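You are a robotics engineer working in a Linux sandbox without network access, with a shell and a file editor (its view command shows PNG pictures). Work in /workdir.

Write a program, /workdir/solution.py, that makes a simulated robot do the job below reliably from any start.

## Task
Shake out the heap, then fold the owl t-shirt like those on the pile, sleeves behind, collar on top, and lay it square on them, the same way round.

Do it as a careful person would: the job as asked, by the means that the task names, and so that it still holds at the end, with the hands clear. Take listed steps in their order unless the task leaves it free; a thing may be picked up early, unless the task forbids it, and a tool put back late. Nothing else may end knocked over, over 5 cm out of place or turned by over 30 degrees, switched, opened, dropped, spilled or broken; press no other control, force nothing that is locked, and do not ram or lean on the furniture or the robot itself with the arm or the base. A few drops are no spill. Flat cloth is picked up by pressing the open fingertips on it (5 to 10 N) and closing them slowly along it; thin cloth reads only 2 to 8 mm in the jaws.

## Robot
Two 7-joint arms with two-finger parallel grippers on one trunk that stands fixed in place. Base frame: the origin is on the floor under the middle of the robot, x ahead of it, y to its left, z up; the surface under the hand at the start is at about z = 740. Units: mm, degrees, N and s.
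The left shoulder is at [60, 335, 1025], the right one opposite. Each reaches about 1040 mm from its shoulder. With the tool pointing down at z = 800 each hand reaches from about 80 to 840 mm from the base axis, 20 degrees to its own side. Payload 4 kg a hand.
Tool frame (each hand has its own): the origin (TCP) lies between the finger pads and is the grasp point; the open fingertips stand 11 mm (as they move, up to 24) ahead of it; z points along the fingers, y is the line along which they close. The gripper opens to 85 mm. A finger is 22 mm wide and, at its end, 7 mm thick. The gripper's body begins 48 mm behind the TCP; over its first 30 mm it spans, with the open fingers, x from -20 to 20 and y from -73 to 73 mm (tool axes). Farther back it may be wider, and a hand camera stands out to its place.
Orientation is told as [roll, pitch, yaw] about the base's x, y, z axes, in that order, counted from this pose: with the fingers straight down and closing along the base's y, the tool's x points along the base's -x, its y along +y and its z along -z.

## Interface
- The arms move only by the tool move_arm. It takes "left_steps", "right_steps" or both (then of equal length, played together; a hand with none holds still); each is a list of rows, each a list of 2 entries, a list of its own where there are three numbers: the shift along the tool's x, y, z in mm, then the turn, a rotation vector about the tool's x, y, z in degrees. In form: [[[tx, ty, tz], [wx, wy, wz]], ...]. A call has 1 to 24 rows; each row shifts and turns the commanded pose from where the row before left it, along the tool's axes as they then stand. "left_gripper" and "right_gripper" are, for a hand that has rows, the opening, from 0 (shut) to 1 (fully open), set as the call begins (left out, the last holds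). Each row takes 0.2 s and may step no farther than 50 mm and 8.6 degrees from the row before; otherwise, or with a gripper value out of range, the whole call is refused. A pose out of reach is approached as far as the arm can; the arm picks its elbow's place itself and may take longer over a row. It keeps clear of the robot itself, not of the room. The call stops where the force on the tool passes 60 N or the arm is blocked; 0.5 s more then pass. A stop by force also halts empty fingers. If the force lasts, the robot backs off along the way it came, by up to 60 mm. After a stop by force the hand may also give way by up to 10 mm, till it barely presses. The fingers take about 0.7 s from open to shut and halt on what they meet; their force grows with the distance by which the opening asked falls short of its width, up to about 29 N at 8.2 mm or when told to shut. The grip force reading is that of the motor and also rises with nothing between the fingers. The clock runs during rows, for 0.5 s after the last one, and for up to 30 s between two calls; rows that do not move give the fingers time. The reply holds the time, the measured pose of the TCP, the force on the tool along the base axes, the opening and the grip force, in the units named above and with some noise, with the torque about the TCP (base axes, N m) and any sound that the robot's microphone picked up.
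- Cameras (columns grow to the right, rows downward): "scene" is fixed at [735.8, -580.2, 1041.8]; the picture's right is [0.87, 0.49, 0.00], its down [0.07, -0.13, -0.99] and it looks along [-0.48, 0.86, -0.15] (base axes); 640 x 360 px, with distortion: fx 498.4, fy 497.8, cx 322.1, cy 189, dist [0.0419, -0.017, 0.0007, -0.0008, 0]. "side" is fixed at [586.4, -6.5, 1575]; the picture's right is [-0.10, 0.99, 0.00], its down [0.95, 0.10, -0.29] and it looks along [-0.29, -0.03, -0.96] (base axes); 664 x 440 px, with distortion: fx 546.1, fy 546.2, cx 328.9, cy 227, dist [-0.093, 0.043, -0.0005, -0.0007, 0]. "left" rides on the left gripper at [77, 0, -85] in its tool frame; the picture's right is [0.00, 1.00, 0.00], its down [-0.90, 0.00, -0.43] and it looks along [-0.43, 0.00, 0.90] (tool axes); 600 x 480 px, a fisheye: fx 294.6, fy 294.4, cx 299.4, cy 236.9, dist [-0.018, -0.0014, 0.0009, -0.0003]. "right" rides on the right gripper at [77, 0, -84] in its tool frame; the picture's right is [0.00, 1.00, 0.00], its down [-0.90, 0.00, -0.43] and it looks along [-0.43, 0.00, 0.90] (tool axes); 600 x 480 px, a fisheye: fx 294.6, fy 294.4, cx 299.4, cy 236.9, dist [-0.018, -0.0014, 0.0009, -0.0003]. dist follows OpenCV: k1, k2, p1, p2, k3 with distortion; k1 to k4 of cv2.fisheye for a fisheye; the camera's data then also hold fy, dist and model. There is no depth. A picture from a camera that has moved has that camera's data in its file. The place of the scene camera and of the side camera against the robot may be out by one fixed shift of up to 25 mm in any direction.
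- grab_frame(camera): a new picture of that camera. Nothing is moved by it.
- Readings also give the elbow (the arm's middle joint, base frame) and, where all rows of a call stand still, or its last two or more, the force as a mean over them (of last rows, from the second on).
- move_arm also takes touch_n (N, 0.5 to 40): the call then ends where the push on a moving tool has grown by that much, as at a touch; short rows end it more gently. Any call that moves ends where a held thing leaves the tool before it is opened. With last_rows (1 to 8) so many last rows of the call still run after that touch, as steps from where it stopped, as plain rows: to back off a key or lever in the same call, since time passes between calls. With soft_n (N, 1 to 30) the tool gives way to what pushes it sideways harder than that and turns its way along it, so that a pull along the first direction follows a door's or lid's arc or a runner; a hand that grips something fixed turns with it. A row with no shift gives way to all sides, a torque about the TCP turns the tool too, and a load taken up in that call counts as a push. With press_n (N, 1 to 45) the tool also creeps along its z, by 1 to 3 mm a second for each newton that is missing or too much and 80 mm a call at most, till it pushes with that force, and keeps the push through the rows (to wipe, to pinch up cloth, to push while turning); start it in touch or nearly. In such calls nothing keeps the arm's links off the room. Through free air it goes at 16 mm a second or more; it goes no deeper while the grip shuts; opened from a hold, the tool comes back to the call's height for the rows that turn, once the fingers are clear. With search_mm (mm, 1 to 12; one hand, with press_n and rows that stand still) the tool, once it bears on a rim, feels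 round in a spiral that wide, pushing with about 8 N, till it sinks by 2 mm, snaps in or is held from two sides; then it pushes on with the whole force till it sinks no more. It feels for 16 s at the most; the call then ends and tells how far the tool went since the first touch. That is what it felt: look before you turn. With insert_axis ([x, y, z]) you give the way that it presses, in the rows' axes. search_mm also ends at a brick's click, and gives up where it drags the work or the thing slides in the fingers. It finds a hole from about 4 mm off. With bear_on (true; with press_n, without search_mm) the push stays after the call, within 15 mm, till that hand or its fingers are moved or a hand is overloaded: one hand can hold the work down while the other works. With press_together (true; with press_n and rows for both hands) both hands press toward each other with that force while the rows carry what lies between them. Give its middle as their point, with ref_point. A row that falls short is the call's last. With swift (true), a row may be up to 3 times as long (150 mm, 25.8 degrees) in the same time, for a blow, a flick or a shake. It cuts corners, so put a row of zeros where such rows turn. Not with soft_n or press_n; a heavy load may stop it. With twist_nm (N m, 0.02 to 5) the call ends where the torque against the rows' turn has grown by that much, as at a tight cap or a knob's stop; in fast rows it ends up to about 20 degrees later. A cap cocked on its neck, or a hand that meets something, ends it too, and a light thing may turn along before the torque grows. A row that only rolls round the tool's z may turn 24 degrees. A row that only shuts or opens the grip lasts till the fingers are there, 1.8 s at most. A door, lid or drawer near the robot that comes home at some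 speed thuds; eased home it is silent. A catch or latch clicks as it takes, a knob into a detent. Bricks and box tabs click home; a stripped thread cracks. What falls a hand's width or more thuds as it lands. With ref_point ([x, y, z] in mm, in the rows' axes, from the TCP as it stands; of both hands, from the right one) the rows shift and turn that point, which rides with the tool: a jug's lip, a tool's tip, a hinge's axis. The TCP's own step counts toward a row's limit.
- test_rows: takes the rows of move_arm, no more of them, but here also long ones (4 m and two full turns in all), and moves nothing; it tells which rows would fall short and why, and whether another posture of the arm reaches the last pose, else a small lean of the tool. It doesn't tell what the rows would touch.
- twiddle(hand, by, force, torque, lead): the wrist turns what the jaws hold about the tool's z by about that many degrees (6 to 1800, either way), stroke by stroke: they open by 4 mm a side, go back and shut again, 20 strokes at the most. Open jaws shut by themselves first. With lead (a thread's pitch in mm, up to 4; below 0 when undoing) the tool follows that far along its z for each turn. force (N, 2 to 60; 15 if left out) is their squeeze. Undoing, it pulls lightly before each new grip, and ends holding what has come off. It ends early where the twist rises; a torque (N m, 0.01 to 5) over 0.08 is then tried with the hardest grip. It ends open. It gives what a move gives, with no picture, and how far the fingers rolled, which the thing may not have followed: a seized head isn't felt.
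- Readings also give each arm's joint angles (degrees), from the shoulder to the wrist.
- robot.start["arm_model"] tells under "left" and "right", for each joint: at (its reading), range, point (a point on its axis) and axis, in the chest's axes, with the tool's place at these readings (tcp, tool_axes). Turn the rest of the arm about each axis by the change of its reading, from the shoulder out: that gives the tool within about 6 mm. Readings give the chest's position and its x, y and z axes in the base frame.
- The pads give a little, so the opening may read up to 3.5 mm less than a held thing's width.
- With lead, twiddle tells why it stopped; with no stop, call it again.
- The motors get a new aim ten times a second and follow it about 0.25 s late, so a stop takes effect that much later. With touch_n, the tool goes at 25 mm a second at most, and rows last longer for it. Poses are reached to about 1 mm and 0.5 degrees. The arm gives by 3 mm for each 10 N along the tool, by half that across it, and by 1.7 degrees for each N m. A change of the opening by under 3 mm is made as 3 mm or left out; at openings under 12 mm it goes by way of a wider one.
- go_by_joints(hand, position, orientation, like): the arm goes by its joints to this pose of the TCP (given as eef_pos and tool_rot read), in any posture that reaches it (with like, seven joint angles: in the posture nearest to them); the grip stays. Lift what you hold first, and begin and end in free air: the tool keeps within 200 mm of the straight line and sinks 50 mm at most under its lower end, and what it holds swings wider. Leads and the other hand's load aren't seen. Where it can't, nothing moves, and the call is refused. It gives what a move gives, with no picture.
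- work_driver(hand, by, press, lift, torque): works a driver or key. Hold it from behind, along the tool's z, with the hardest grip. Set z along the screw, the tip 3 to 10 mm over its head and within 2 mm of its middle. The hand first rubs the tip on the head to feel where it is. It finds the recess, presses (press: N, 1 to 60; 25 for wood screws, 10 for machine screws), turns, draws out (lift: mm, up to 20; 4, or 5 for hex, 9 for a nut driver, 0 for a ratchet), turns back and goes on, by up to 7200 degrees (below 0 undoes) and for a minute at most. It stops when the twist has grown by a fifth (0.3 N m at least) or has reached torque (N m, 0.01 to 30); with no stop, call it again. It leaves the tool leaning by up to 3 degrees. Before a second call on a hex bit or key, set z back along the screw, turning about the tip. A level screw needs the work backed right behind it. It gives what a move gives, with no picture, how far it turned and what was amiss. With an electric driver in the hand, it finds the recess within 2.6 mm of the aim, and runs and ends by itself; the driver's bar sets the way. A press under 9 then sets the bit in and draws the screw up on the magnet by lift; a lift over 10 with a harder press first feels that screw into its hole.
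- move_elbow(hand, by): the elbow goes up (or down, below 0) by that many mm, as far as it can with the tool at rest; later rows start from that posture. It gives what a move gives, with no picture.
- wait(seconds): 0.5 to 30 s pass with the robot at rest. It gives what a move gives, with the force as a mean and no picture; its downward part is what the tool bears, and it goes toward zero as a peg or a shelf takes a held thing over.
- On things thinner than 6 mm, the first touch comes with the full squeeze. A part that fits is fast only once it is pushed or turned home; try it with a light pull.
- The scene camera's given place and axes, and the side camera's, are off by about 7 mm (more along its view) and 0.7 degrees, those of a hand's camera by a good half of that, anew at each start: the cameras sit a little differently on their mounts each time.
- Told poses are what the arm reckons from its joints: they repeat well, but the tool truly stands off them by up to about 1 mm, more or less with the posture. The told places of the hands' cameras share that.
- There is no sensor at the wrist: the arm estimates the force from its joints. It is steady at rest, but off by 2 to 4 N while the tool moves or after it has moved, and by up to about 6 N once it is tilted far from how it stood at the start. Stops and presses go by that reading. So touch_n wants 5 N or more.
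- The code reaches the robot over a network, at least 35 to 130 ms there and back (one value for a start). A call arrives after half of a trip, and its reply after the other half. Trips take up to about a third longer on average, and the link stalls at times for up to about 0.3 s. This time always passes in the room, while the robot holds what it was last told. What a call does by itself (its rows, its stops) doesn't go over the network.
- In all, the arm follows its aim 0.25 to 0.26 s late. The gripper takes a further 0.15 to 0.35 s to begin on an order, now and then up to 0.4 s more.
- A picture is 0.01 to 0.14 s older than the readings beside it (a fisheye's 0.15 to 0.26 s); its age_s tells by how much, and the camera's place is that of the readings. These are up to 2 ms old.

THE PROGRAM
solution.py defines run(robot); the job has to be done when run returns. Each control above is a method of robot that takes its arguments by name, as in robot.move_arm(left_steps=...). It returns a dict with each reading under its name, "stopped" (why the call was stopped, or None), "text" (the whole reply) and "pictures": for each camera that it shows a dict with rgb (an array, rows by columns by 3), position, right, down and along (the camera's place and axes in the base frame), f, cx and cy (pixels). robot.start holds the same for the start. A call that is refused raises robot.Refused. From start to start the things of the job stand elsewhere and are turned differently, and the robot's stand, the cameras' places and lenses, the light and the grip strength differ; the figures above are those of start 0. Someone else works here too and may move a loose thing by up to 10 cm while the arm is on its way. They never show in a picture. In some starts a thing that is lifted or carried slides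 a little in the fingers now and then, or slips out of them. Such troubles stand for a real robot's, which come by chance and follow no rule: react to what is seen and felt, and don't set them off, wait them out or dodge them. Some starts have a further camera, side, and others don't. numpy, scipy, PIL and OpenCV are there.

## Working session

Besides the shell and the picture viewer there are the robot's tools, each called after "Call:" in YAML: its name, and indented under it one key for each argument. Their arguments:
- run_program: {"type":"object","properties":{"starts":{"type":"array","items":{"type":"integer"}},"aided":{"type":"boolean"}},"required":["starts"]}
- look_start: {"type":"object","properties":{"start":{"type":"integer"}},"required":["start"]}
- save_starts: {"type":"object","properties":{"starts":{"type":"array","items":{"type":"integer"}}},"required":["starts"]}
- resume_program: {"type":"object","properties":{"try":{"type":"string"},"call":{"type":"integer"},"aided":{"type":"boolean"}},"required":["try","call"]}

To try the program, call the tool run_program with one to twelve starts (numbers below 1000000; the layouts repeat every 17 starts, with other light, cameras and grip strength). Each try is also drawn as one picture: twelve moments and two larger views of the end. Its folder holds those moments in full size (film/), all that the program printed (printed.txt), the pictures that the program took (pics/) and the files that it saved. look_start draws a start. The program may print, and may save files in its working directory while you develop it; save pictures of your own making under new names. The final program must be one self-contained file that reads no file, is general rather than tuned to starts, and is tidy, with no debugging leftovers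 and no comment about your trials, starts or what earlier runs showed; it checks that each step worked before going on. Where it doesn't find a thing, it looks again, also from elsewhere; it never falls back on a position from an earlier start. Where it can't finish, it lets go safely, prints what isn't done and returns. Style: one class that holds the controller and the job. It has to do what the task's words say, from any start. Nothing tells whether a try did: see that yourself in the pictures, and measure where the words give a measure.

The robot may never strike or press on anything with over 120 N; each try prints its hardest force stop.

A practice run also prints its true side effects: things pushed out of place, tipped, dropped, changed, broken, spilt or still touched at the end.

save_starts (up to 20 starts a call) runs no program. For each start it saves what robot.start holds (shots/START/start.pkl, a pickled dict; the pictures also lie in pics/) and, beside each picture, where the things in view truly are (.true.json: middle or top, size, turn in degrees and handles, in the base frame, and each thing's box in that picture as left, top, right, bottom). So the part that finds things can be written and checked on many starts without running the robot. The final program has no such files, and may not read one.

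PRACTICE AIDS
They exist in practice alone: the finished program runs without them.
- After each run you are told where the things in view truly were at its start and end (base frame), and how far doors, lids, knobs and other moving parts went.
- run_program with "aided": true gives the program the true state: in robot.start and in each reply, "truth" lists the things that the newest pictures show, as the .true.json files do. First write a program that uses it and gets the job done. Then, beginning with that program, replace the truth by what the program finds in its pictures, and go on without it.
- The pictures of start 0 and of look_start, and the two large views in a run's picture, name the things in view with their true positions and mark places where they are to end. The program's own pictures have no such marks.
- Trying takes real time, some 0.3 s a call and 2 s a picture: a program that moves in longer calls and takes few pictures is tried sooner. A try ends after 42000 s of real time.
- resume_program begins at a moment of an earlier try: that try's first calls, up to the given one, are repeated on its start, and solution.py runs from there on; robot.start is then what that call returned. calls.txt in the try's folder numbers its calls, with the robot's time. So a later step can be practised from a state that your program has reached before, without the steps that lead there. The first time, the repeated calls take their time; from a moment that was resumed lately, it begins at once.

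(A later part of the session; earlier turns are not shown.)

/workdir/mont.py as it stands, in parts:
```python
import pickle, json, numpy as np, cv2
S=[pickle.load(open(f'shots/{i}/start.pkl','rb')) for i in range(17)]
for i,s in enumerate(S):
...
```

View /workdir/view/m0.png

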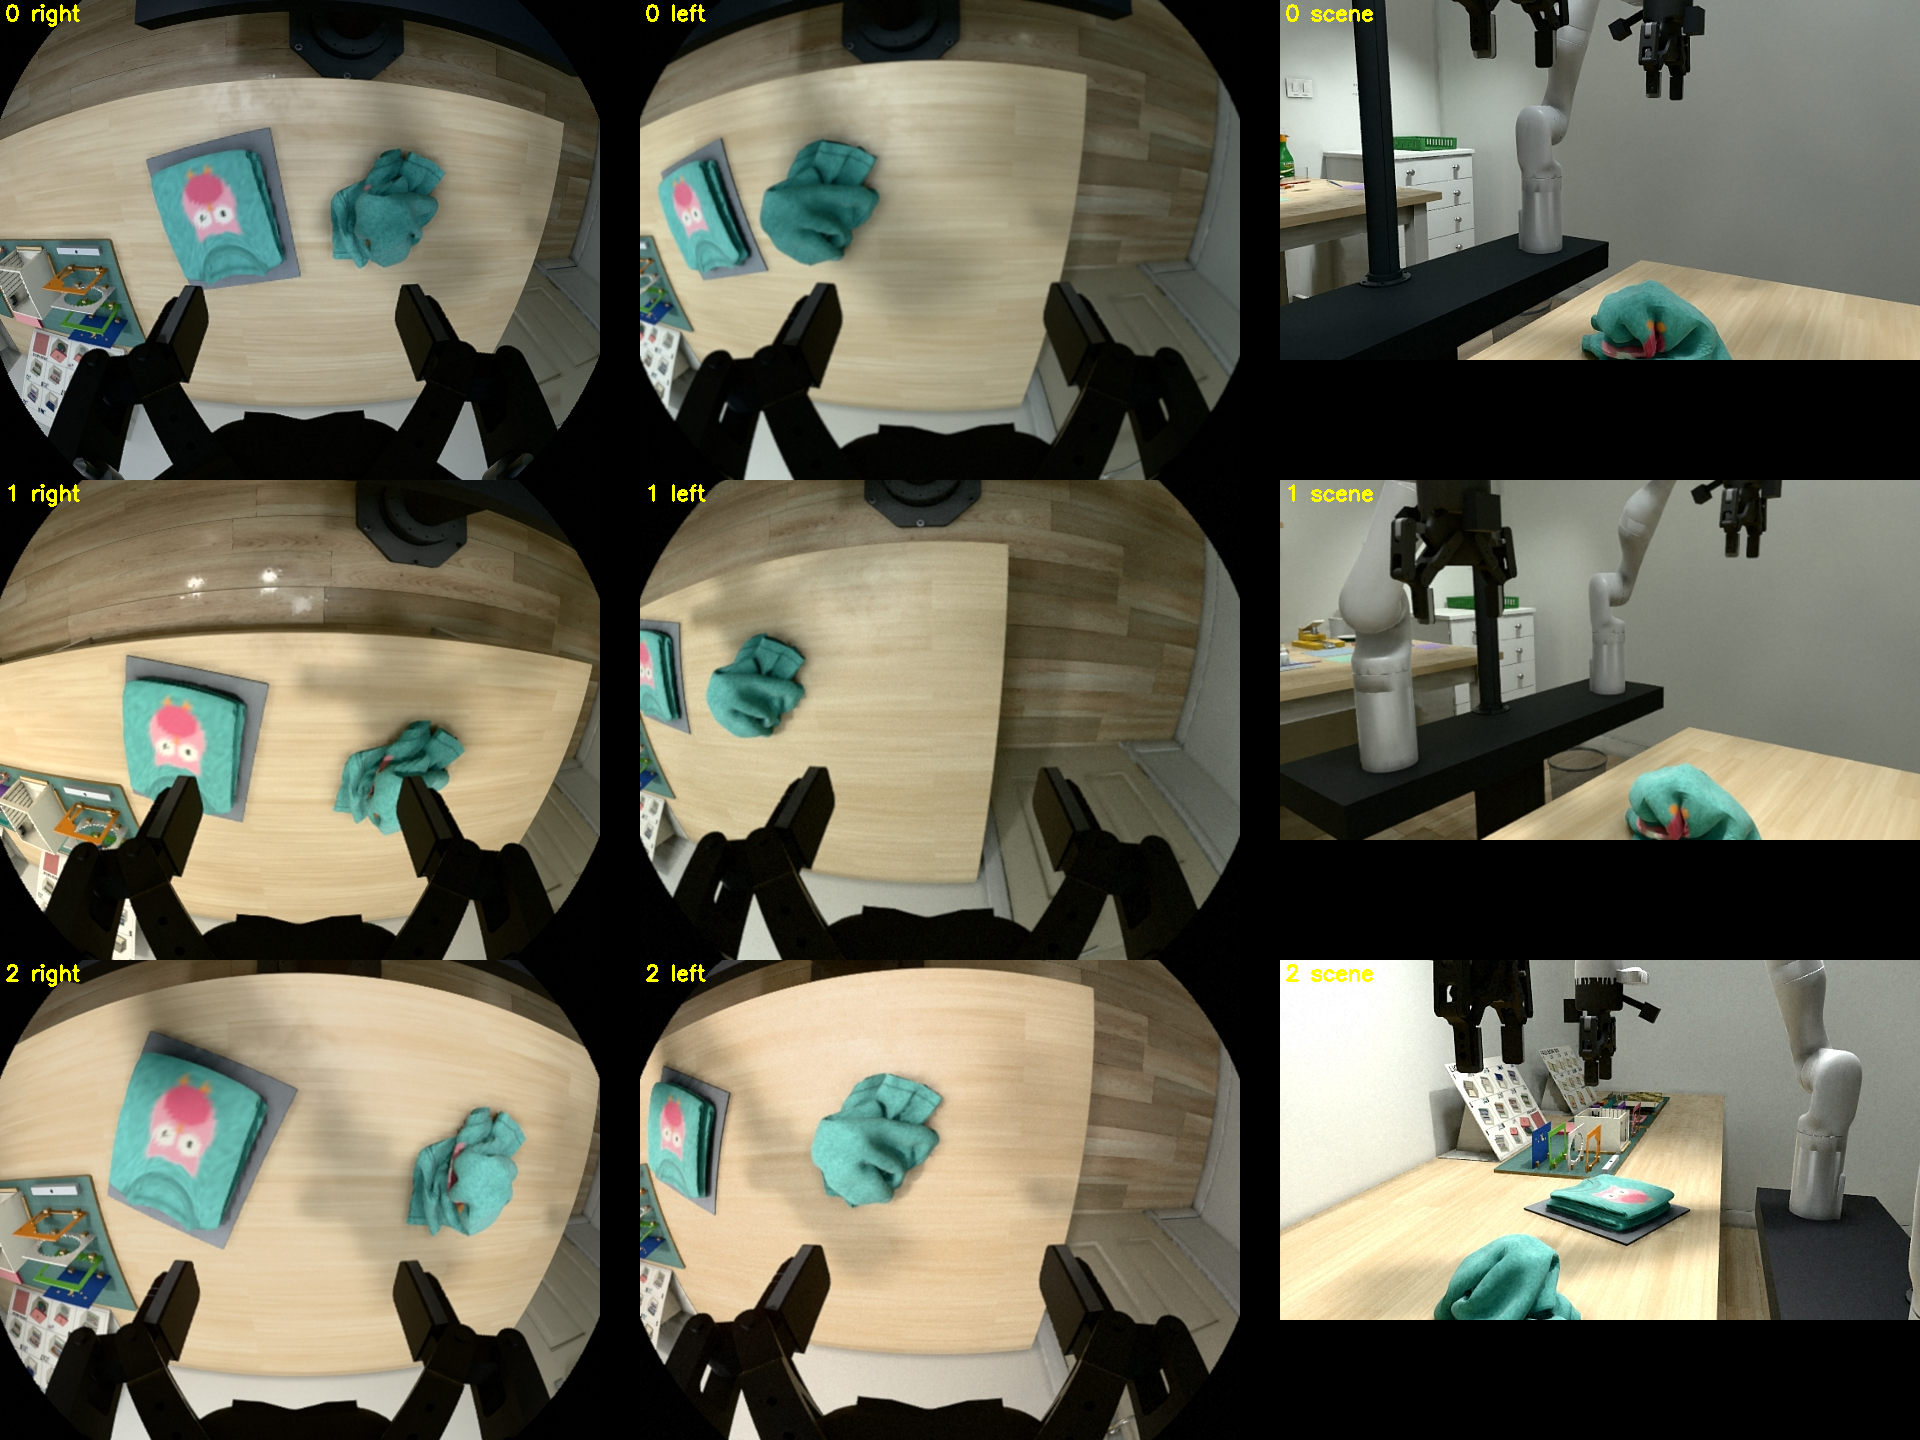

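View /workdir/view/m3.png

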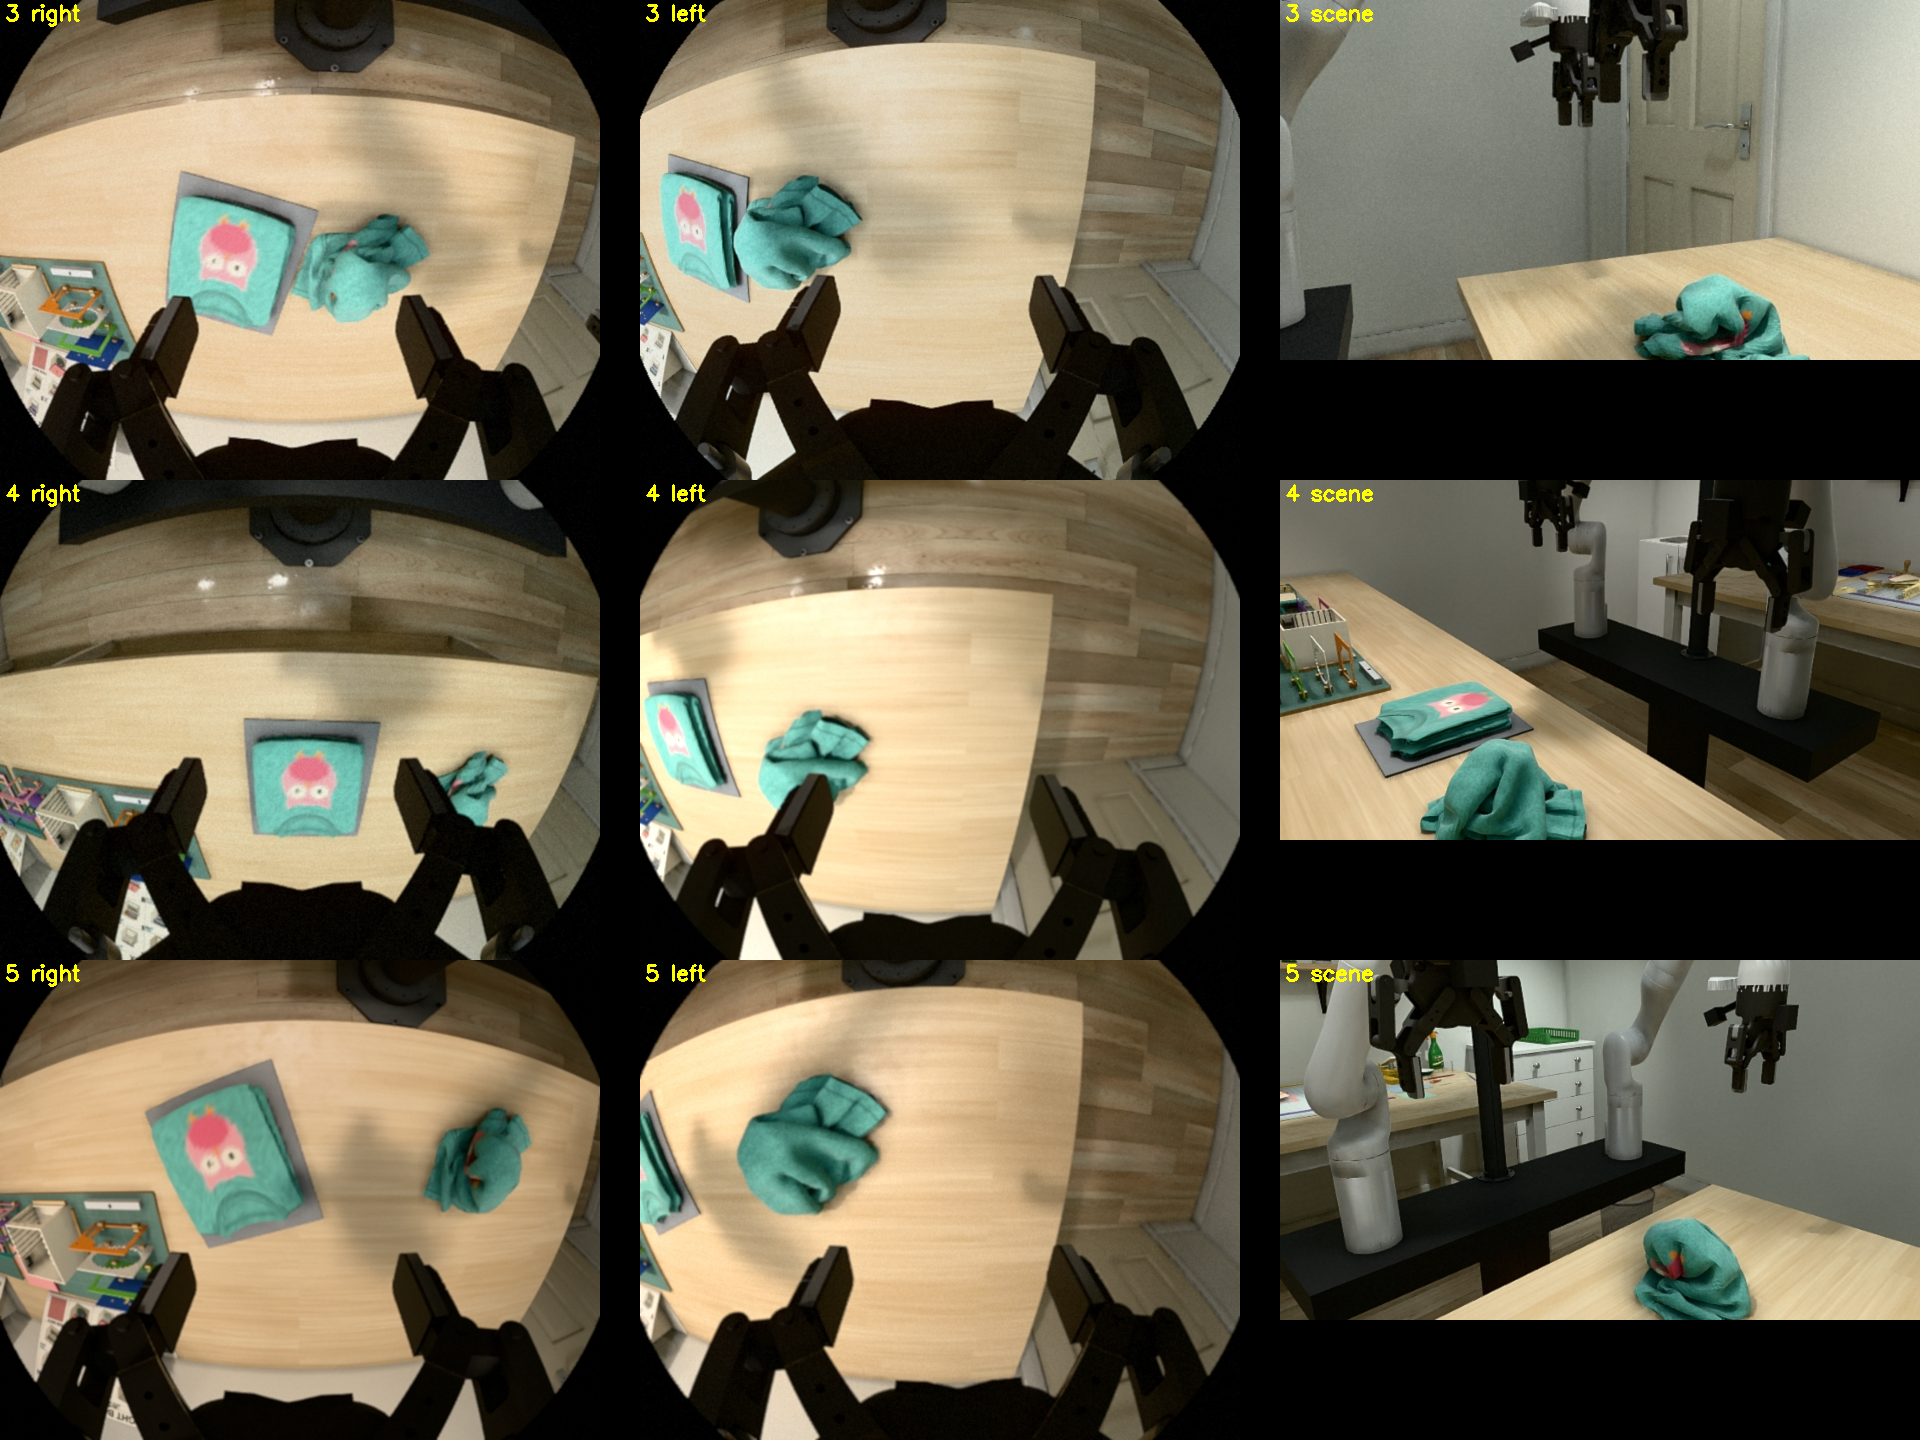

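View /workdir/view/m6.png

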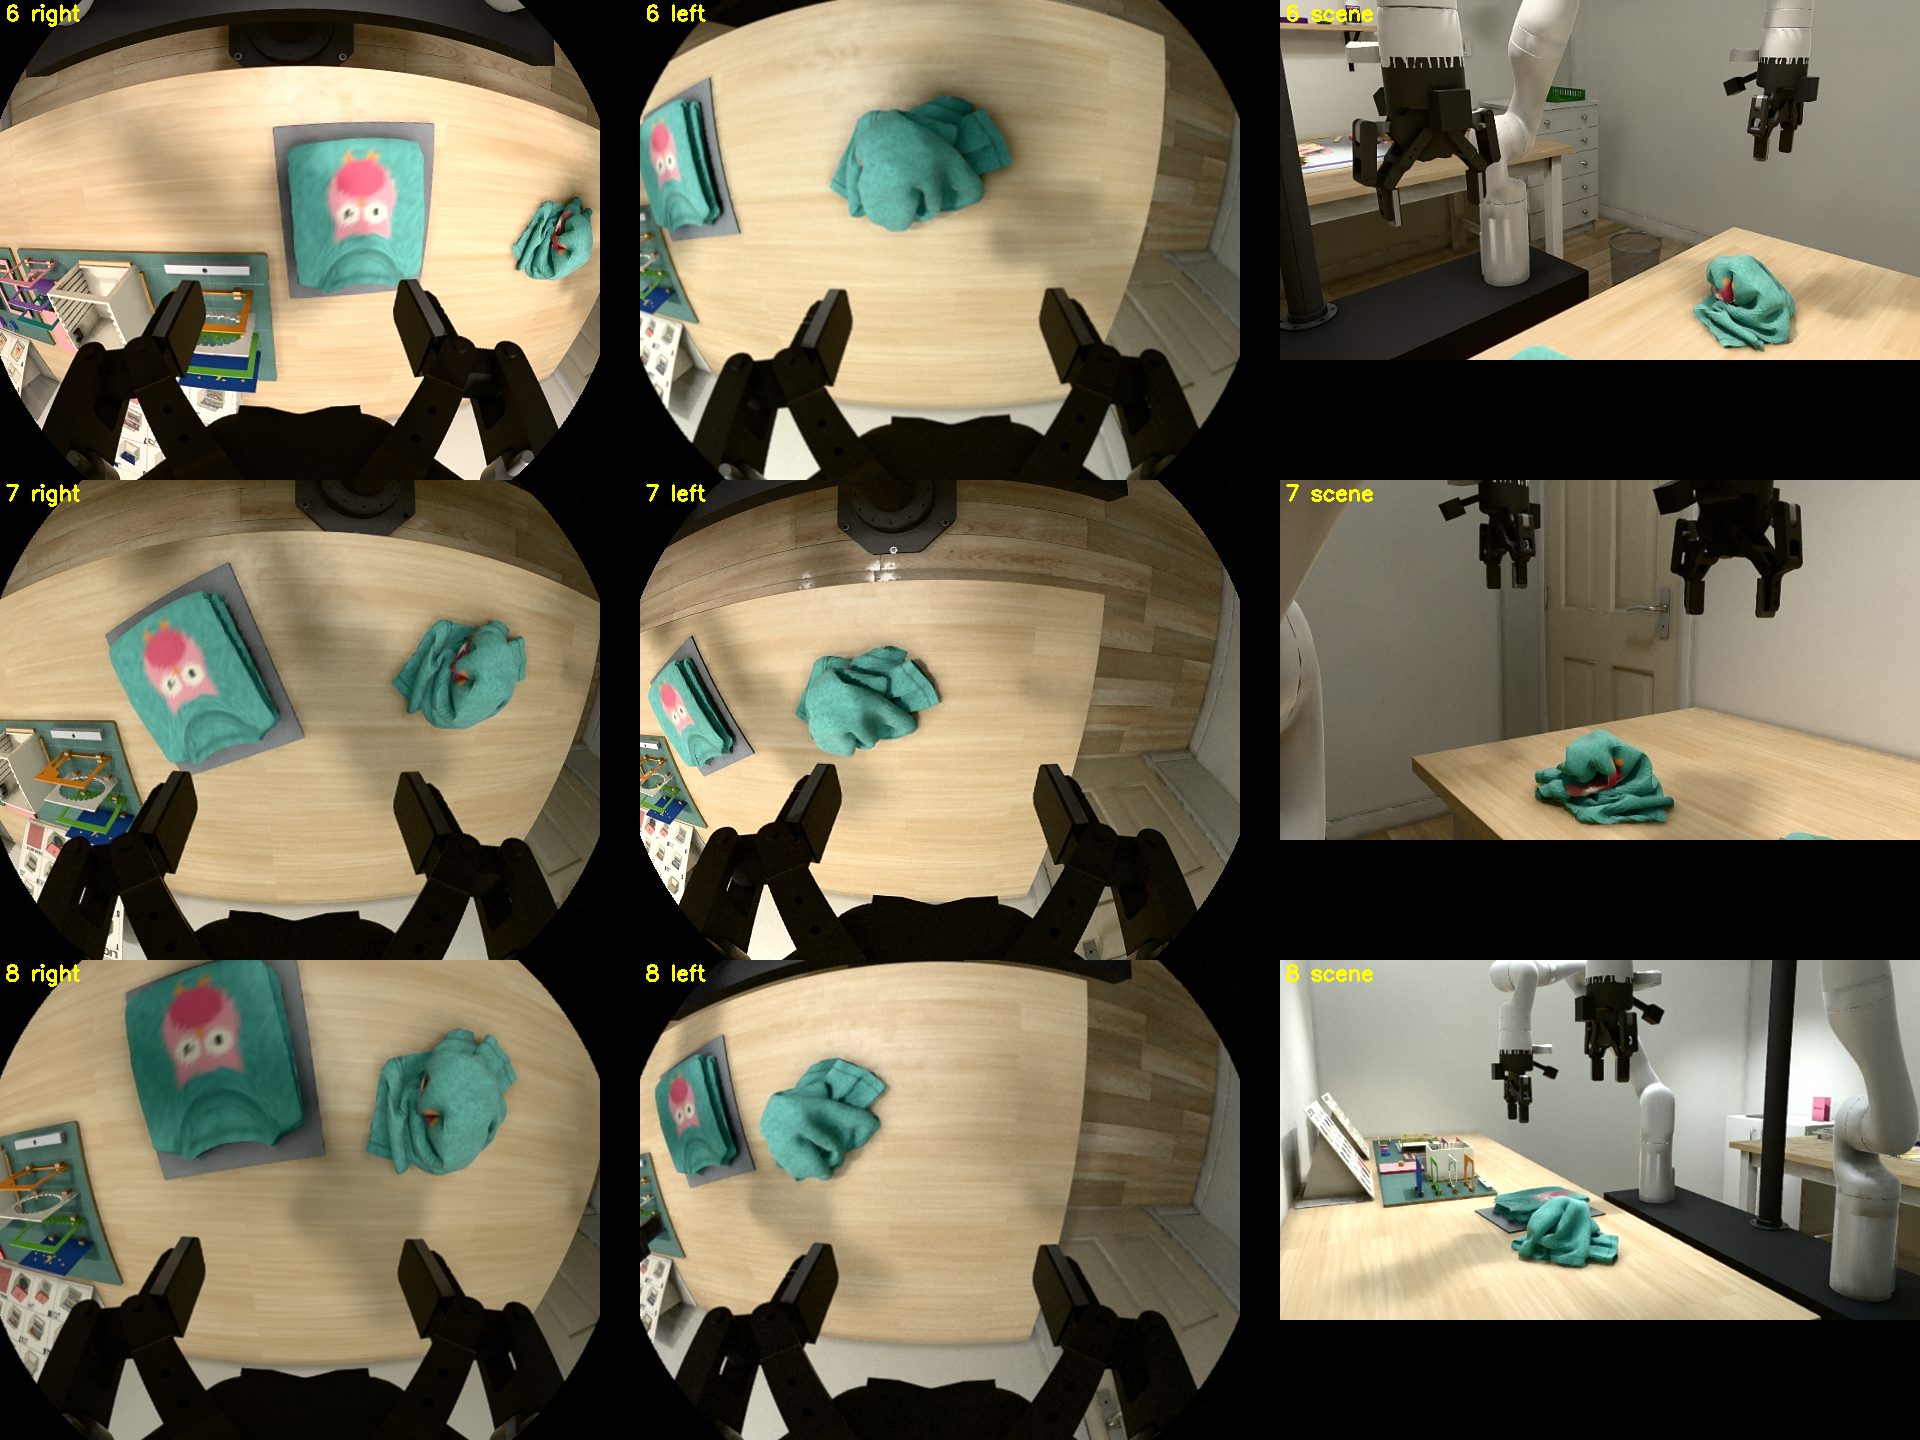

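```bash
cd /workdir && cat > solution.py <<'E'
import time, os, sys
import numpy as np
from scipy.spatial.transform import Rotation as Rot
R0=np.diag([-1.,1,-1])
def rpy(r,p,y): return Rot.from_euler('xyz',[r,p,y],degrees=True).as_matrix()@R0
class B:
    def __init__(s,robot): s.r=robot; s.last=robot.start; s.t0=time.time()
    def pose(s,h): return np.array(s.last[h+'_eef_pos']), rpy(*s.last[h+'_tool_rot'])
    def go(s,step=45,grip=None,**kw):
        T={h:kw.pop(h) for h in('left','right') if h in kw}
        n=1
        for h,(p,R) in T.items():
            p0,Ra=s.pose(h)
            n=max(n,np.ceil(np.linalg.norm(p-p0)/step),np.ceil(np.degrees(Rot.from_matrix(Ra.T@R).magnitude())/8))
        n=int(max(n,kw.pop('n',1)))
        for h,(p,R) in T.items():
            p0,Ra=s.pose(h); w=Rot.from_matrix(Ra.T@R).as_rotvec()/n; d=(np.array(p)-p0)/n; rows=[]
            for i in range(n):
                rows.append([(Ra.T@d).tolist(),np.degrees(w).tolist()]); Ra=Ra@Rot.from_rotvec(w).as_matrix()
            kw[h+'_steps']=rows
            if grip is not None: kw[h+'_gripper']=grip
        s.last=s.r.move_arm(**kw)
        print('---- real',round(time.time()-s.t0,1),n,list(s.last.get('pictures',{})),s.last['stopped']); print(s.last['text']); print(s.last.get('truth'),flush=True)
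def run(robot):
    print(os.getcwd(),os.listdir('.'),sys.version,os.path.exists('/workdir/shots'),[m for m in dir(robot) if m[0]!='_'])
    b=B(robot)
    b.go(left=(np.array([438,37,900.]),rpy(0,0,0)),right=(np.array([450,-250,1100.]),rpy(0,0,0)))
    t=time.time(); g=robot.grab_frame(camera='left'); print('grab',time.time()-t,g.keys(),g['text'])
    b.go(left=(np.array([445,20,790.]),rpy(0,0,0)),grip=0.5)
    b.go(left=(np.array([445,20,745.]),rpy(0,0,0)),touch_n=6,step=10)
    g=robot.grab_frame(camera='left')
    p,R=b.pose('left')
    b.go(left=(p,R),n=8,press_n=7,grip=0)
    g=robot.grab_frame(camera='left')
    b.go(left=(np.array([445,100,1300.]),rpy(0,0,0)))
    for c in ('left','right','scene','side'): robot.grab_frame(camera=c)
    print('real',time.time()-b.t0)
E
```

```text
(no output)
```

Call:
run_program:
  starts: [0]
  aided: true

```text
start 0: the program ran to its end; ended at 17 s after 12 calls; force stops 0; side effects: owl tee is still touched; picture: runs/002_start0/film.png
truly, at the start (base frame, mm): owl t-shirt middle [508.0, -49.0, 772.0], its own corners (two of the hem, then the upper outer ends) [[584.0, -27.0, 741.0], [515.0, -51.0, 741.0], [438.0, 37.0, 741.0], [578.0, -112.0, 741.0]], the middle of its top edge [421.0, -45.0, 745.0], 21% lying open; folded t-shirt middle [520.0, -324.0, 777.0], turned -79.0 degrees; folded t-shirt middle [530.0, -312.0, 756.0], turned -81.0 degrees; pressing mat middle [524.0, -319.0, 743.0], turned -80.0 degrees
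truly, at the end (base frame, mm): owl t-shirt middle [442.0, 84.0, 978.0], its own corners (two of the hem, then the upper outer ends) [[489.0, 46.0, 766.0], [497.0, 78.0, 919.0], [436.0, 90.0, 1209.0], [434.0, 124.0, 777.0]], the middle of its top edge [510.0, 45.0, 1001.0], 10% lying open; folded t-shirt middle [520.0, -324.0, 777.0], turned -79.0 degrees; folded t-shirt middle [530.0, -312.0, 756.0], turned -81.0 degrees; pressing mat middle [524.0, -319.0, 743.0], turned -80.0 degrees
01, 0.0, 1.0]]
[{'name': 'owl t-shirt', 'centre': [507.0, -43.0, 769.0], 'corners': [[400.0, -16.0, 742.0], [496.0, -138.0, 751.0], [617.0, -78.0, 747.0], [512.0, 59.0, 744.0]], 'top_z': 848.0, 'own_corners': [[585.0, -27.0, 741.0], [513.0, -46.0, 741.0], [437.0, 20.0, 741.0], [578.0, -112.0, 741.0]], 'lies_open': 0.2, 'neck': [419.0, -42.0, 744.0]}, {'name': 'folded t-shirt', 'centre': [520.0, -324.0, 777.0], 'size': [189.0, 229.0, 21.0], 'yaw': -79.0, 'tilt': 0, 'foot_top_z': [767.0, 788.0]}, {'name': 'folded t-shirt', 'centre': [530.0, -312.0, 756.0], 'size': [189.0, 229.0, 21.0], 'yaw': -81.0, 'tilt': 0, 'foot_top_z': [744.0, 768.0]}, {'name': 'pressing mat', 'centre': [524.0, -319.0, 743.0], 'size': [220.0, 270.0, 6.0], 'yaw': -80.0, 'tilt': 0, 'foot_top_z': [740.0, 746.0]}]
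---- real 186.2 12 [] None
t: 17.1
left_eef_pos: [447.7, 88.6, 1234.6]
left_tool_rot: [0.4, 0.2, 0.2]
left_wrist_force: [-1.1, -1.0, -0.6]
left_moment: [0.14, 0.11, 0.05]
left_width: 4.0
left_finger_force: 28.7
left_joint angles: [20.9, 26.7, -26.9, 38.7, 13.3, 117.0, 140.6]
left_elbow: [235.9, 269.0, 1402.1]
left hand out of reach, approached as far as the arm can: row 11 (row 11: joint 6 at its end (1 is at the shoulder); short by 17.0 mm and 0.0 degrees)
right_eef_pos: [450.1, -249.9, 1100.0]
right_tool_rot: [0.0, 0.0, 0.1]
right_wrist_force: [-0.9, -0.4, 0.0]
right_moment: [0.06, -0.09, -0.07]
right_width: 85.1
right_finger_force: 0.1
right_joint angles: [-21.7, 16.4, -45.2, 82.3, 11.6, 86.0, 157.0]
right_elbow: [163.9, -379.0, 1430.0]
left joints allow a turn about the tool's z of: [30.0, -330.0]
chest position: [0.1, 0.1, 1024.8]
chest axes: [[1.0, 0.0, 0.0], [0.0, 1.0, 0.0], [0.0, 0.0, 1.0]]
[{'name': 'owl t-shirt', 'centre': [450.0, 80.0, 977.0], 'corners': [[362.0, 34.0, 857.0], [518.0, 27.0, 1050.0], [503.0, 113.0, 853.0], [427.0, 128.0, 775.0]], 'top_z': 1231.0, 'own_corners': [[507.0, 37.0, 769.0], [504.0, 75.0, 920.0], [437.0, 90.0, 1209.0], [453.0, 115.0, 775.0]], 'lies_open': 0.1, 'neck': [505.0, 38.0, 1002.0]}, {'name': 'folded t-shirt', 'centre': [520.0, -324.0, 777.0], 'size': [189.0, 229.0, 21.0], 'yaw': -79.0, 'tilt': 0, 'foot_top_z': [767.0, 788.0]}, {'name': 'folded t-shirt', 'centre': [530.0, -312.0, 756.0], 'size': [189.0, 229.0, 21.0], 'yaw': -81.0, 'tilt': 0, 'foot_top_z': [744.0, 768.0]}, {'name': 'pressing mat', 'centre': [524.0, -319.0, 743.0], 'size': [220.0, 270.0, 6.0], 'yaw': -80.0, 'tilt': 0, 'foot_top_z': [740.0, 746.0]}]
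real 190.49090361595154
```

```bash
cd /workdir; ls -R runs/002_start0; cat runs/002_start0/calls.txt; cut -c1-260 runs/002_start0/printed.txt | grep -v '^right\|^chest'
```

```text
runs/002_start0:
calls.txt
film
film.png
pics
printed.txt
solution.py

runs/002_start0/film:
00_0s.png
01_0s.png
02_6s.png
03_6s.png
04_6s.png
05_13s.png
06_13s.png
07_17s.png
08_17s.png
09_17s.png
10_17s.png
11_17s.png

runs/002_start0/pics:
000_left.json
000_left.png
000_right.json
000_right.png
000_scene.json
000_scene.png
000_side.json
000_side.png
002_left.json
002_left.png
006_left.json
006_left.png
009_left.json
009_left.png
011_left.json
011_left.png
012_right.json
012_right.png
013_scene.json
013_scene.png
014_side.json
014_side.png
1 2.3 s move_arm
2 2.4 s grab_frame
3 3.8 s move_arm
4 5.8 s move_arm
5 5.8 s grab_frame
6 12.8 s move_arm
7 12.9 s grab_frame
8 17.1 s move_arm
9 17.1 s grab_frame
10 17.2 s grab_frame
11 17.3 s grab_frame
12 17.4 s grab_frame
/workdir/runs/002_start0 ['.link', 'solution.py', 'printed.txt', 'pics'] 3.13.15 (main, Aug  5 2026, 12:25:43) [GCC 15.3.0] True ['Refused', 'start']
---- real 1.6 5 [] None
t: 2.3
left_eef_pos: [438.7, 37.3, 901.2]
left_tool_rot: [0.0, 0.1, 0.0]
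left_wrist_force: [-0.8, -0.4, -1.2]
left_moment: [-0.04, 0.0, 0.12]
left_width: 85.1
left_finger_force: 0.0
left_joint angles: [15.2, 36.2, -35.8, 91.7, 23.5, 59.9, 122.3]
left_elbow: [299.0, 272.1, 1366.0]
left joints allow a turn about the tool's z of: [90.0, -360.0]
[{'name': 'owl t-shirt', 'centre': [508.0, -49.0, 772.0], 'corners': [[402.0, -27.0, 742.0], [599.0, -130.0, 743.0], [618.0, -77.0, 744.0], [436.0, 56.0, 748.0]], 'top_z': 851.0, 'own_corners': [[584.0, -27.0, 741.0], [515.0, -51.0, 741.0], [438.0, 37.0, 741.0
grab 0.8335480690002441 dict_keys(['stopped', 'text', 'taken', 'truth', 'pictures']) taken
---- real 5.9 3 [] None
t: 3.8
left_eef_pos: [444.7, 19.5, 788.8]
left_tool_rot: [0.1, 0.0, 0.0]
left_wrist_force: [-0.1, -0.1, -0.2]
left_moment: [-0.07, 0.18, 0.1]
left_width: 42.5
left_finger_force: 0.0
left_joint angles: [20.5, 47.2, -30.1, 94.8, 30.7, 46.5, 115.8]
left_elbow: [350.0, 227.9, 1313.1]
left joints allow a turn about the tool's z of: [80.0, -360.0]
[{'name': 'owl t-shirt', 'centre': [508.0, -49.0, 772.0], 'corners': [[402.0, -27.0, 742.0], [599.0, -130.0, 743.0], [618.0, -77.0, 744.0], [436.0, 56.0, 749.0]], 'top_z': 851.0, 'own_corners': [[584.0, -27.0, 741.0], [515.0, -51.0, 741.0], [438.0, 37.0, 741.0
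---- real 29.4 5 [] stopped in row 4 (left hand): the force on the tool changed by as much as was asked; the commanded pose now lies on the row's line, as far along as the tool got
t: 5.8
left_eef_pos: [446.6, 19.8, 765.7]
left_tool_rot: [0.0, -0.1, 0.0]
left_wrist_force: [-0.4, 0.2, 3.7]
left_moment: [-0.06, 0.27, 0.1]
left_width: 42.9
left_finger_force: 0.0
left_joint angles: [21.1, 49.5, -28.9, 95.3, 32.3, 43.5, 114.7]
left_elbow: [358.9, 221.0, 1300.1]
left joints allow a turn about the tool's z of: [80.0, -360.0]
stopped in row 4 (left hand): the force on the tool changed by as much as was asked; the commanded pose now lies on the row's line, as far along as the tool got
[{'name': 'owl t-shirt', 'centre': [508.0, -48.0, 770.0], 'corners': [[402.0, -32.0, 742.0], [599.0, -130.0, 743.0], [618.0, -77.0, 744.0], [436.0, 54.0, 744.0]], 'top_z': 850.0, 'own_corners': [[584.0, -27.0, 741.0], [515.0, -51.0, 741.0], [439.0, 36.0, 741.0
---- real 147.6 8 [] None
t: 12.8
left_eef_pos: [446.5, 17.6, 767.2]
left_tool_rot: [-0.6, -0.6, -0.2]
left_wrist_force: [-0.3, -1.0, 6.9]
left_mean force: [-0.36, -1.04, 6.93]
left_moment: [-0.3, 0.1, 0.11]
left_width: 7.3
left_finger_force: 5.8
left_joint angles: [21.0, 49.1, -28.9, 95.9, 32.5, 42.7, 114.5]
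left_elbow: [357.1, 221.8, 1303.1]
left joints allow a turn about the tool's z of: [80.0, -360.0]
[{'name': 'owl t-shirt', 'centre': [507.0, -43.0, 769.0], 'corners': [[400.0, -16.0, 742.0], [496.0, -138.0, 751.0], [617.0, -78.0, 747.0], [512.0, 59.0, 744.0]], 'top_z': 848.0, 'own_corners': [[585.0, -27.0, 741.0], [513.0, -46.0, 741.0], [437.0, 20.0, 741.0
---- real 186.2 12 [] None
t: 17.1
left_eef_pos: [447.7, 88.6, 1234.6]
left_tool_rot: [0.4, 0.2, 0.2]
left_wrist_force: [-1.1, -1.0, -0.6]
left_moment: [0.14, 0.11, 0.05]
left_width: 4.0
left_finger_force: 28.7
left_joint angles: [20.9, 26.7, -26.9, 38.7, 13.3, 117.0, 140.6]
left_elbow: [235.9, 269.0, 1402.1]
left hand out of reach, approached as far as the arm can: row 11 (row 11: joint 6 at its end (1 is at the shoulder); short by 17.0 mm and 0.0 degrees)
left joints allow a turn about the tool's z of: [30.0, -330.0]
[{'name': 'owl t-shirt', 'centre': [450.0, 80.0, 977.0], 'corners': [[362.0, 34.0, 857.0], [518.0, 27.0, 1050.0], [503.0, 113.0, 853.0], [427.0, 128.0, 775.0]], 'top_z': 1231.0, 'own_corners': [[507.0, 37.0, 769.0], [504.0, 75.0, 920.0], [437.0, 90.0, 1209.0],
real 190.49090361595154
```

View /workdir/runs/002_start0/film.png

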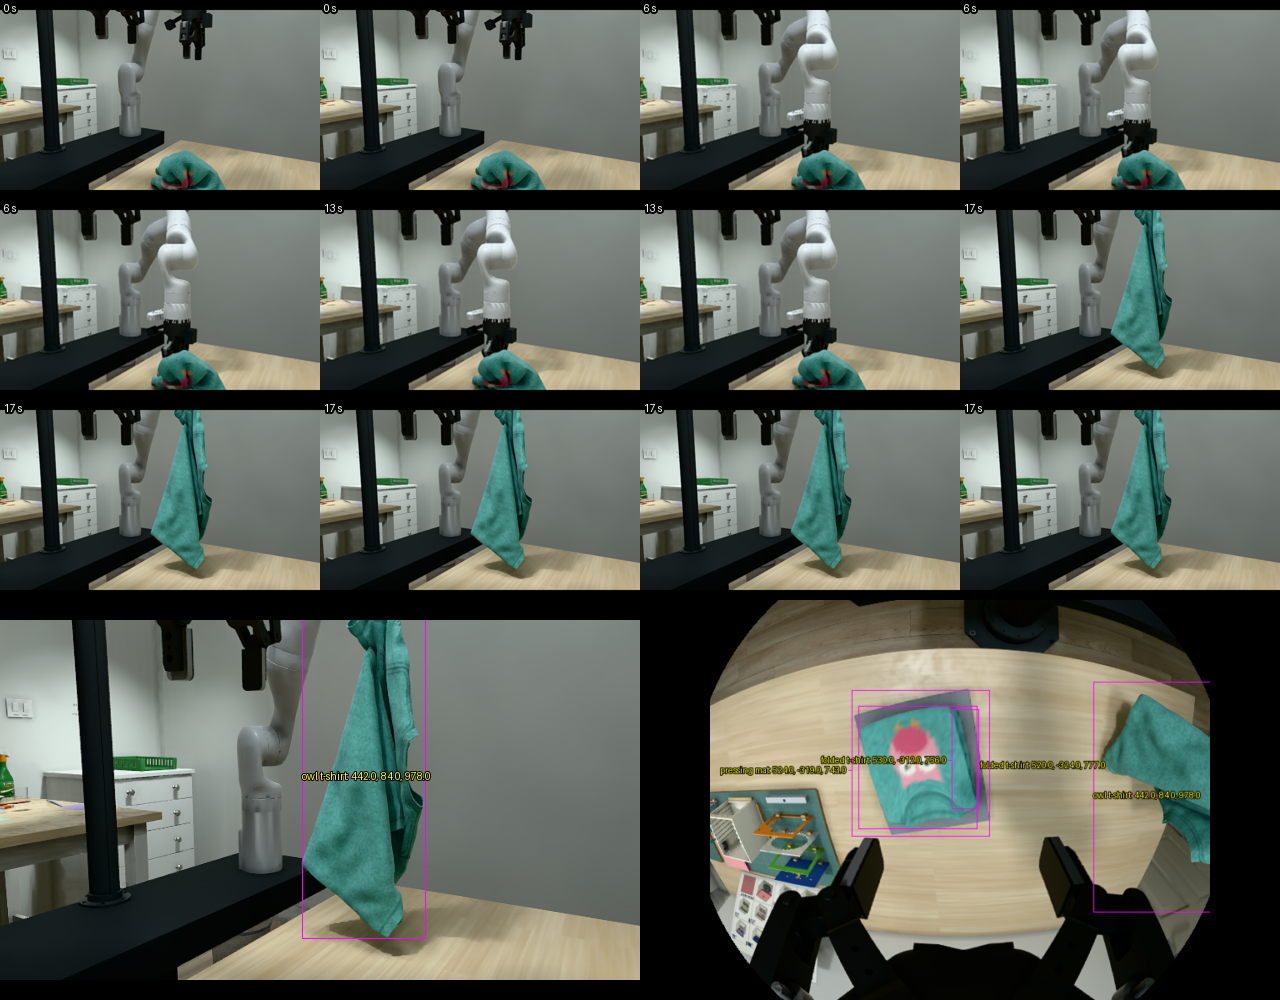

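```bash
cd /workdir && cat > cam.py <<'E'
import numpy as np, cv2, json, pickle
def load(path):
    d=json.load(open(path+'.json')); d['rgb']=cv2.imread(path+'.png')[:,:,::-1].copy()
    for k in('position','right','down','along','dist'): d[k]=np.array(d[k])
    return d
def project(p,P):
    d=P-p['position']; x=d@p['right']; y=d@p['down']; z=d@p['along']; k=p['dist']
    if p['model']=='fisheye':
        r=np.hypot(x,y)+1e-9; t=np.arctan2(r,z); t2=t*t
        s=t*(1+t2*(k[0]+t2*(k[1]+t2*(k[2]+t2*k[3]))))/r; u=x*s; v=y*s; ok=t<1.12
    else:
        ok=z>1; z=np.maximum(z,1); x=x/z;y=y/z; r2=x*x+y*y; s=1+r2*(k[0]+r2*(k[1]+r2*k[4])); ok&=r2<1
        u=x*s+2*k[2]*x*y+k[3]*(r2+2*x*x); v=y*s+k[2]*(r2+2*y*y)+2*k[3]*x*y
    u=u*p['f']+p['cx']; v=v*p['fy']+p['cy']; h,w=p['rgb'].shape[:2]
    return u,v,ok&(u>=0)&(u<=w-1)&(v>=0)&(v<=h-1)
def ortho(p,z=740,x0=100,x1=1200,y0=-900,y1=1000,res=2):
    X,Y=np.meshgrid(np.arange(x1,x0,-res),np.arange(y1,y0,-res),indexing='ij')
    u,v,ok=project(p,np.stack([X,Y,np.full(X.shape,z)],-1).astype(float))
    im=cv2.remap(p['rgb'],u.astype('f4'),v.astype('f4'),cv2.INTER_LINEAR); im[~ok]=0
    return im,ok
E
cat > m2.py <<'E'
from cam import *
T=[]
for i in range(17):
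    s=pickle.load(open(f'shots/{i}/start.pkl','rb'))
    a,oa=ortho(s['pictures']['left'],res=4); b,ob=ortho(s['pictures']['right'],res=4)
    Y=np.arange(1000,-900,-4)[None,:]
    mid=(s['left_eef_pos'][1]+s['right_eef_pos'][1])/2
    im=np.where((Y>mid)[...,None],a,b)[:,:,::-1].copy()
    px=lambda x,y:(int((1000-y)/4),int((1200-x)/4))
    for x in range(200,1200,200): cv2.line(im,px(x,1000),px(x,-900),(200,200,200),1); cv2.putText(im,str(x),px(x,1000),0,.35,(0,255,255))
    for y in range(-800,1000,200): cv2.line(im,px(100,y),px(1200,y),(200,200,200),1); cv2.putText(im,str(y),px(110,y),0,.35,(0,255,255))
    for y,c in((335,(0,0,255)),(-335,(255,0,0))): cv2.circle(im,px(60,y),730//4,c,1); cv2.circle(im,px(60,y),930//4,c,1)
    cv2.putText(im,str(i),(40,25),0,.8,(0,255,255),2); T.append(im)
T+= [T[0]*0]*3
cv2.imwrite('view/lay.png',np.vstack([np.hstack(T[i:i+4]) for i in range(0,20,4)]))
E
python3 m2.py
```

```text
(no output)
```

View /workdir/view/lay.png

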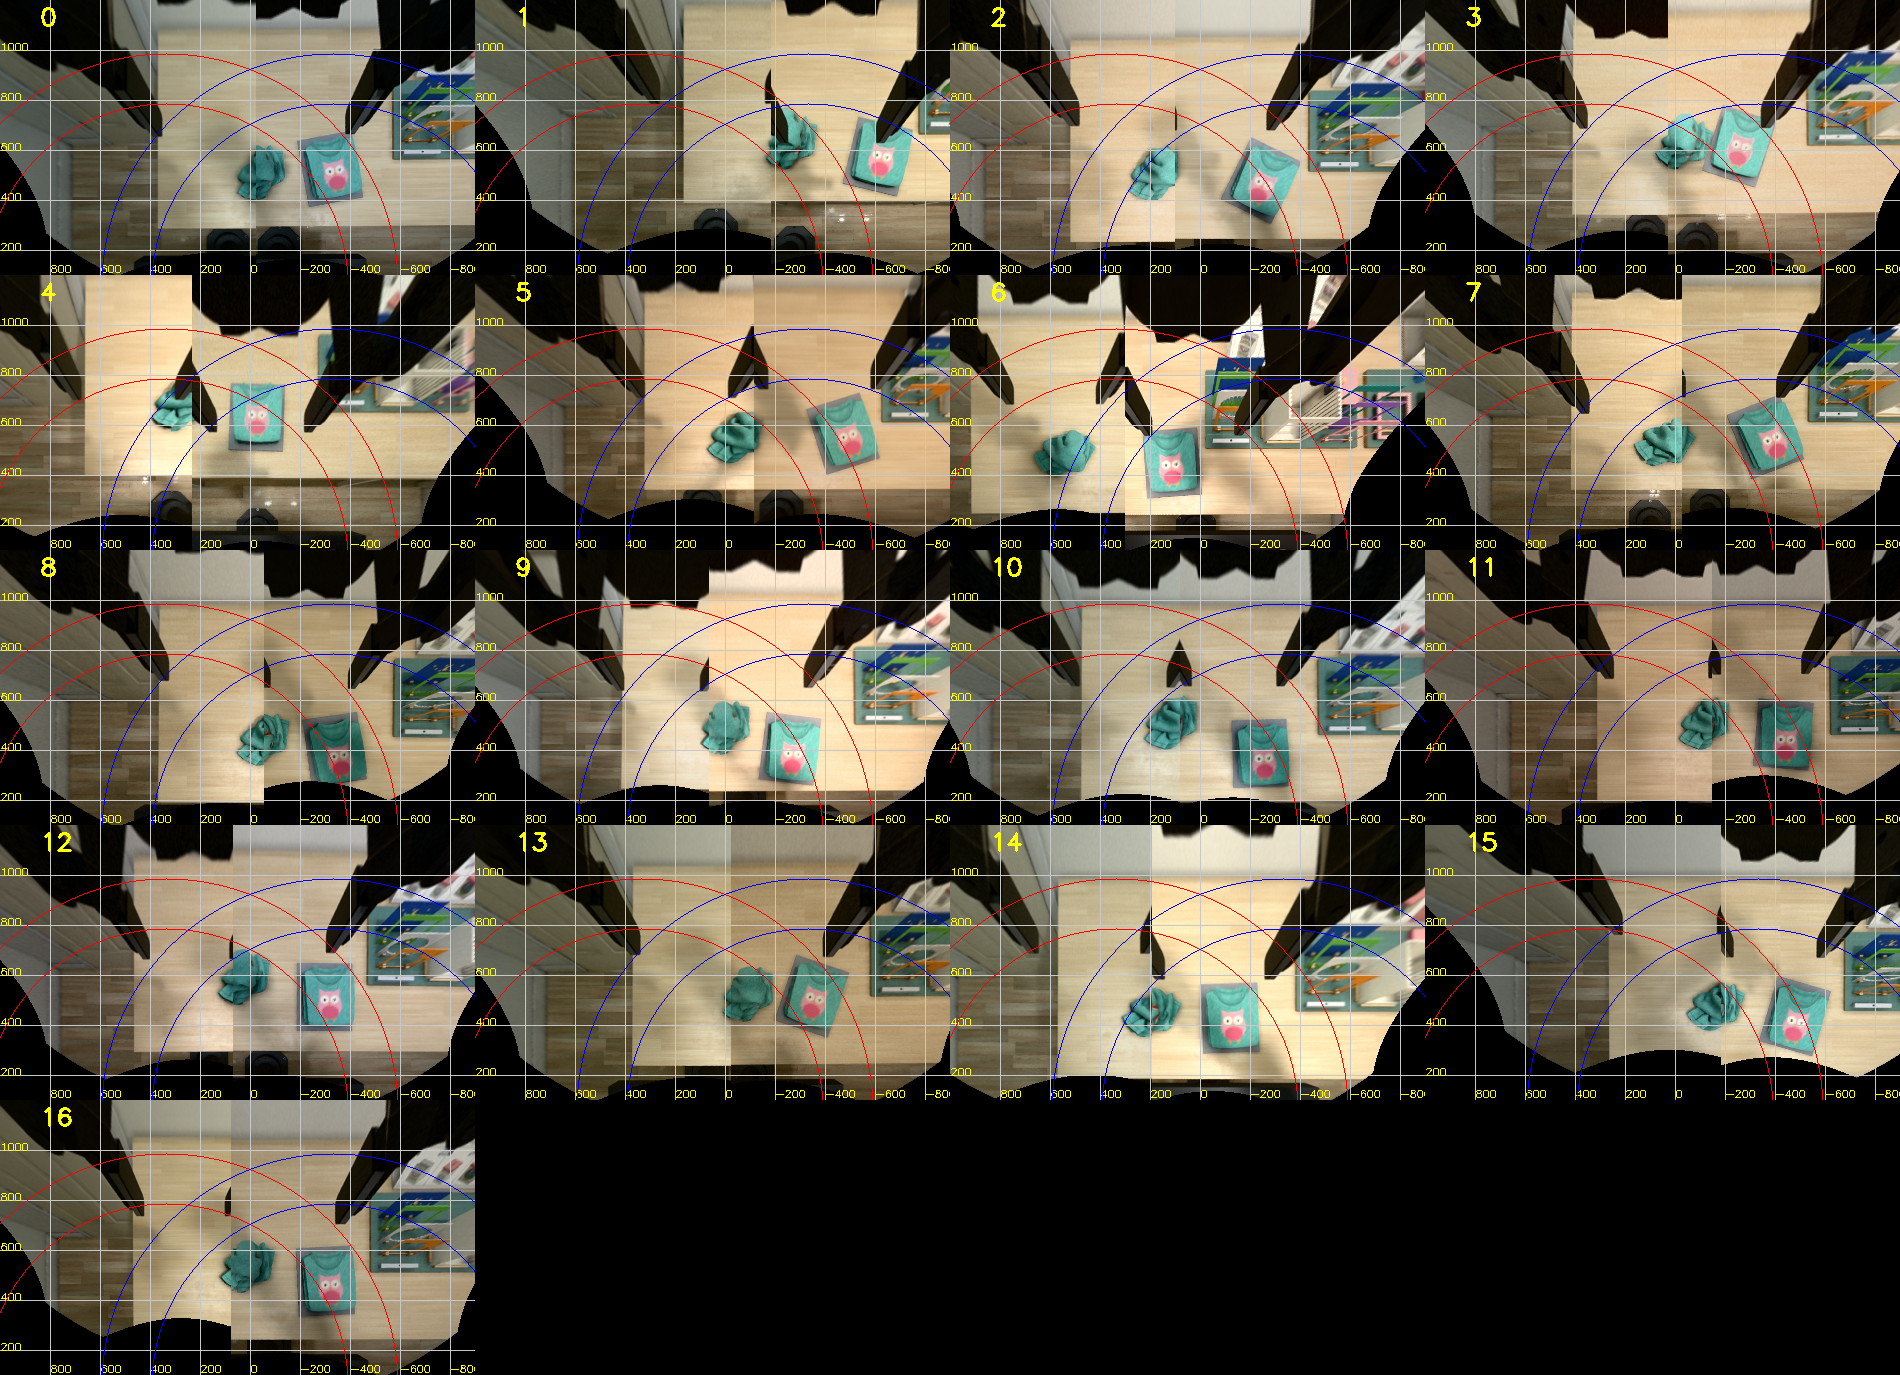

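```bash
cd /workdir && cat > m3.py <<'E'
from cam import *
T=[]
for f,c in (('runs/002_start0/pics/002_left',(508,-49)),('shots/0/pics/000_side',(508,-49)),('shots/0/pics/000_right',(508,-49))):
    p=load(f)
    im,_=ortho(p,750,c[0]-150,c[0]+150,c[1]-150,c[1]+150,.5); im=im[:,:,::-1].copy()
    for i,q in enumerate([[584,-27],[515,-51],[438,37],[578,-112],[421,-45]]):
        xy=(int((c[1]+150-q[1])*2),int((c[0]+150-q[0])*2)); cv2.circle(im,xy,4,(0,0,255),-1); cv2.putText(im,str(i),xy,0,.7,(0,0,255),2)
    T.append(im)
U=[]
for f,c,z in (('shots/8/pics/000_right',(404,-343),788),('shots/6/pics/000_right',(449,108),788),('shots/8/pics/000_right',(444,-59),750)):
    p=load(f); im,_=ortho(p,z,c[0]-150,c[0]+150,c[1]-150,c[1]+150,.5); U.append(im[:,:,::-1])
cv2.imwrite('view/a.png',np.vstack([np.hstack(T),np.hstack(U)]))
E
python3 m3.py
```

```text
(no output)
```

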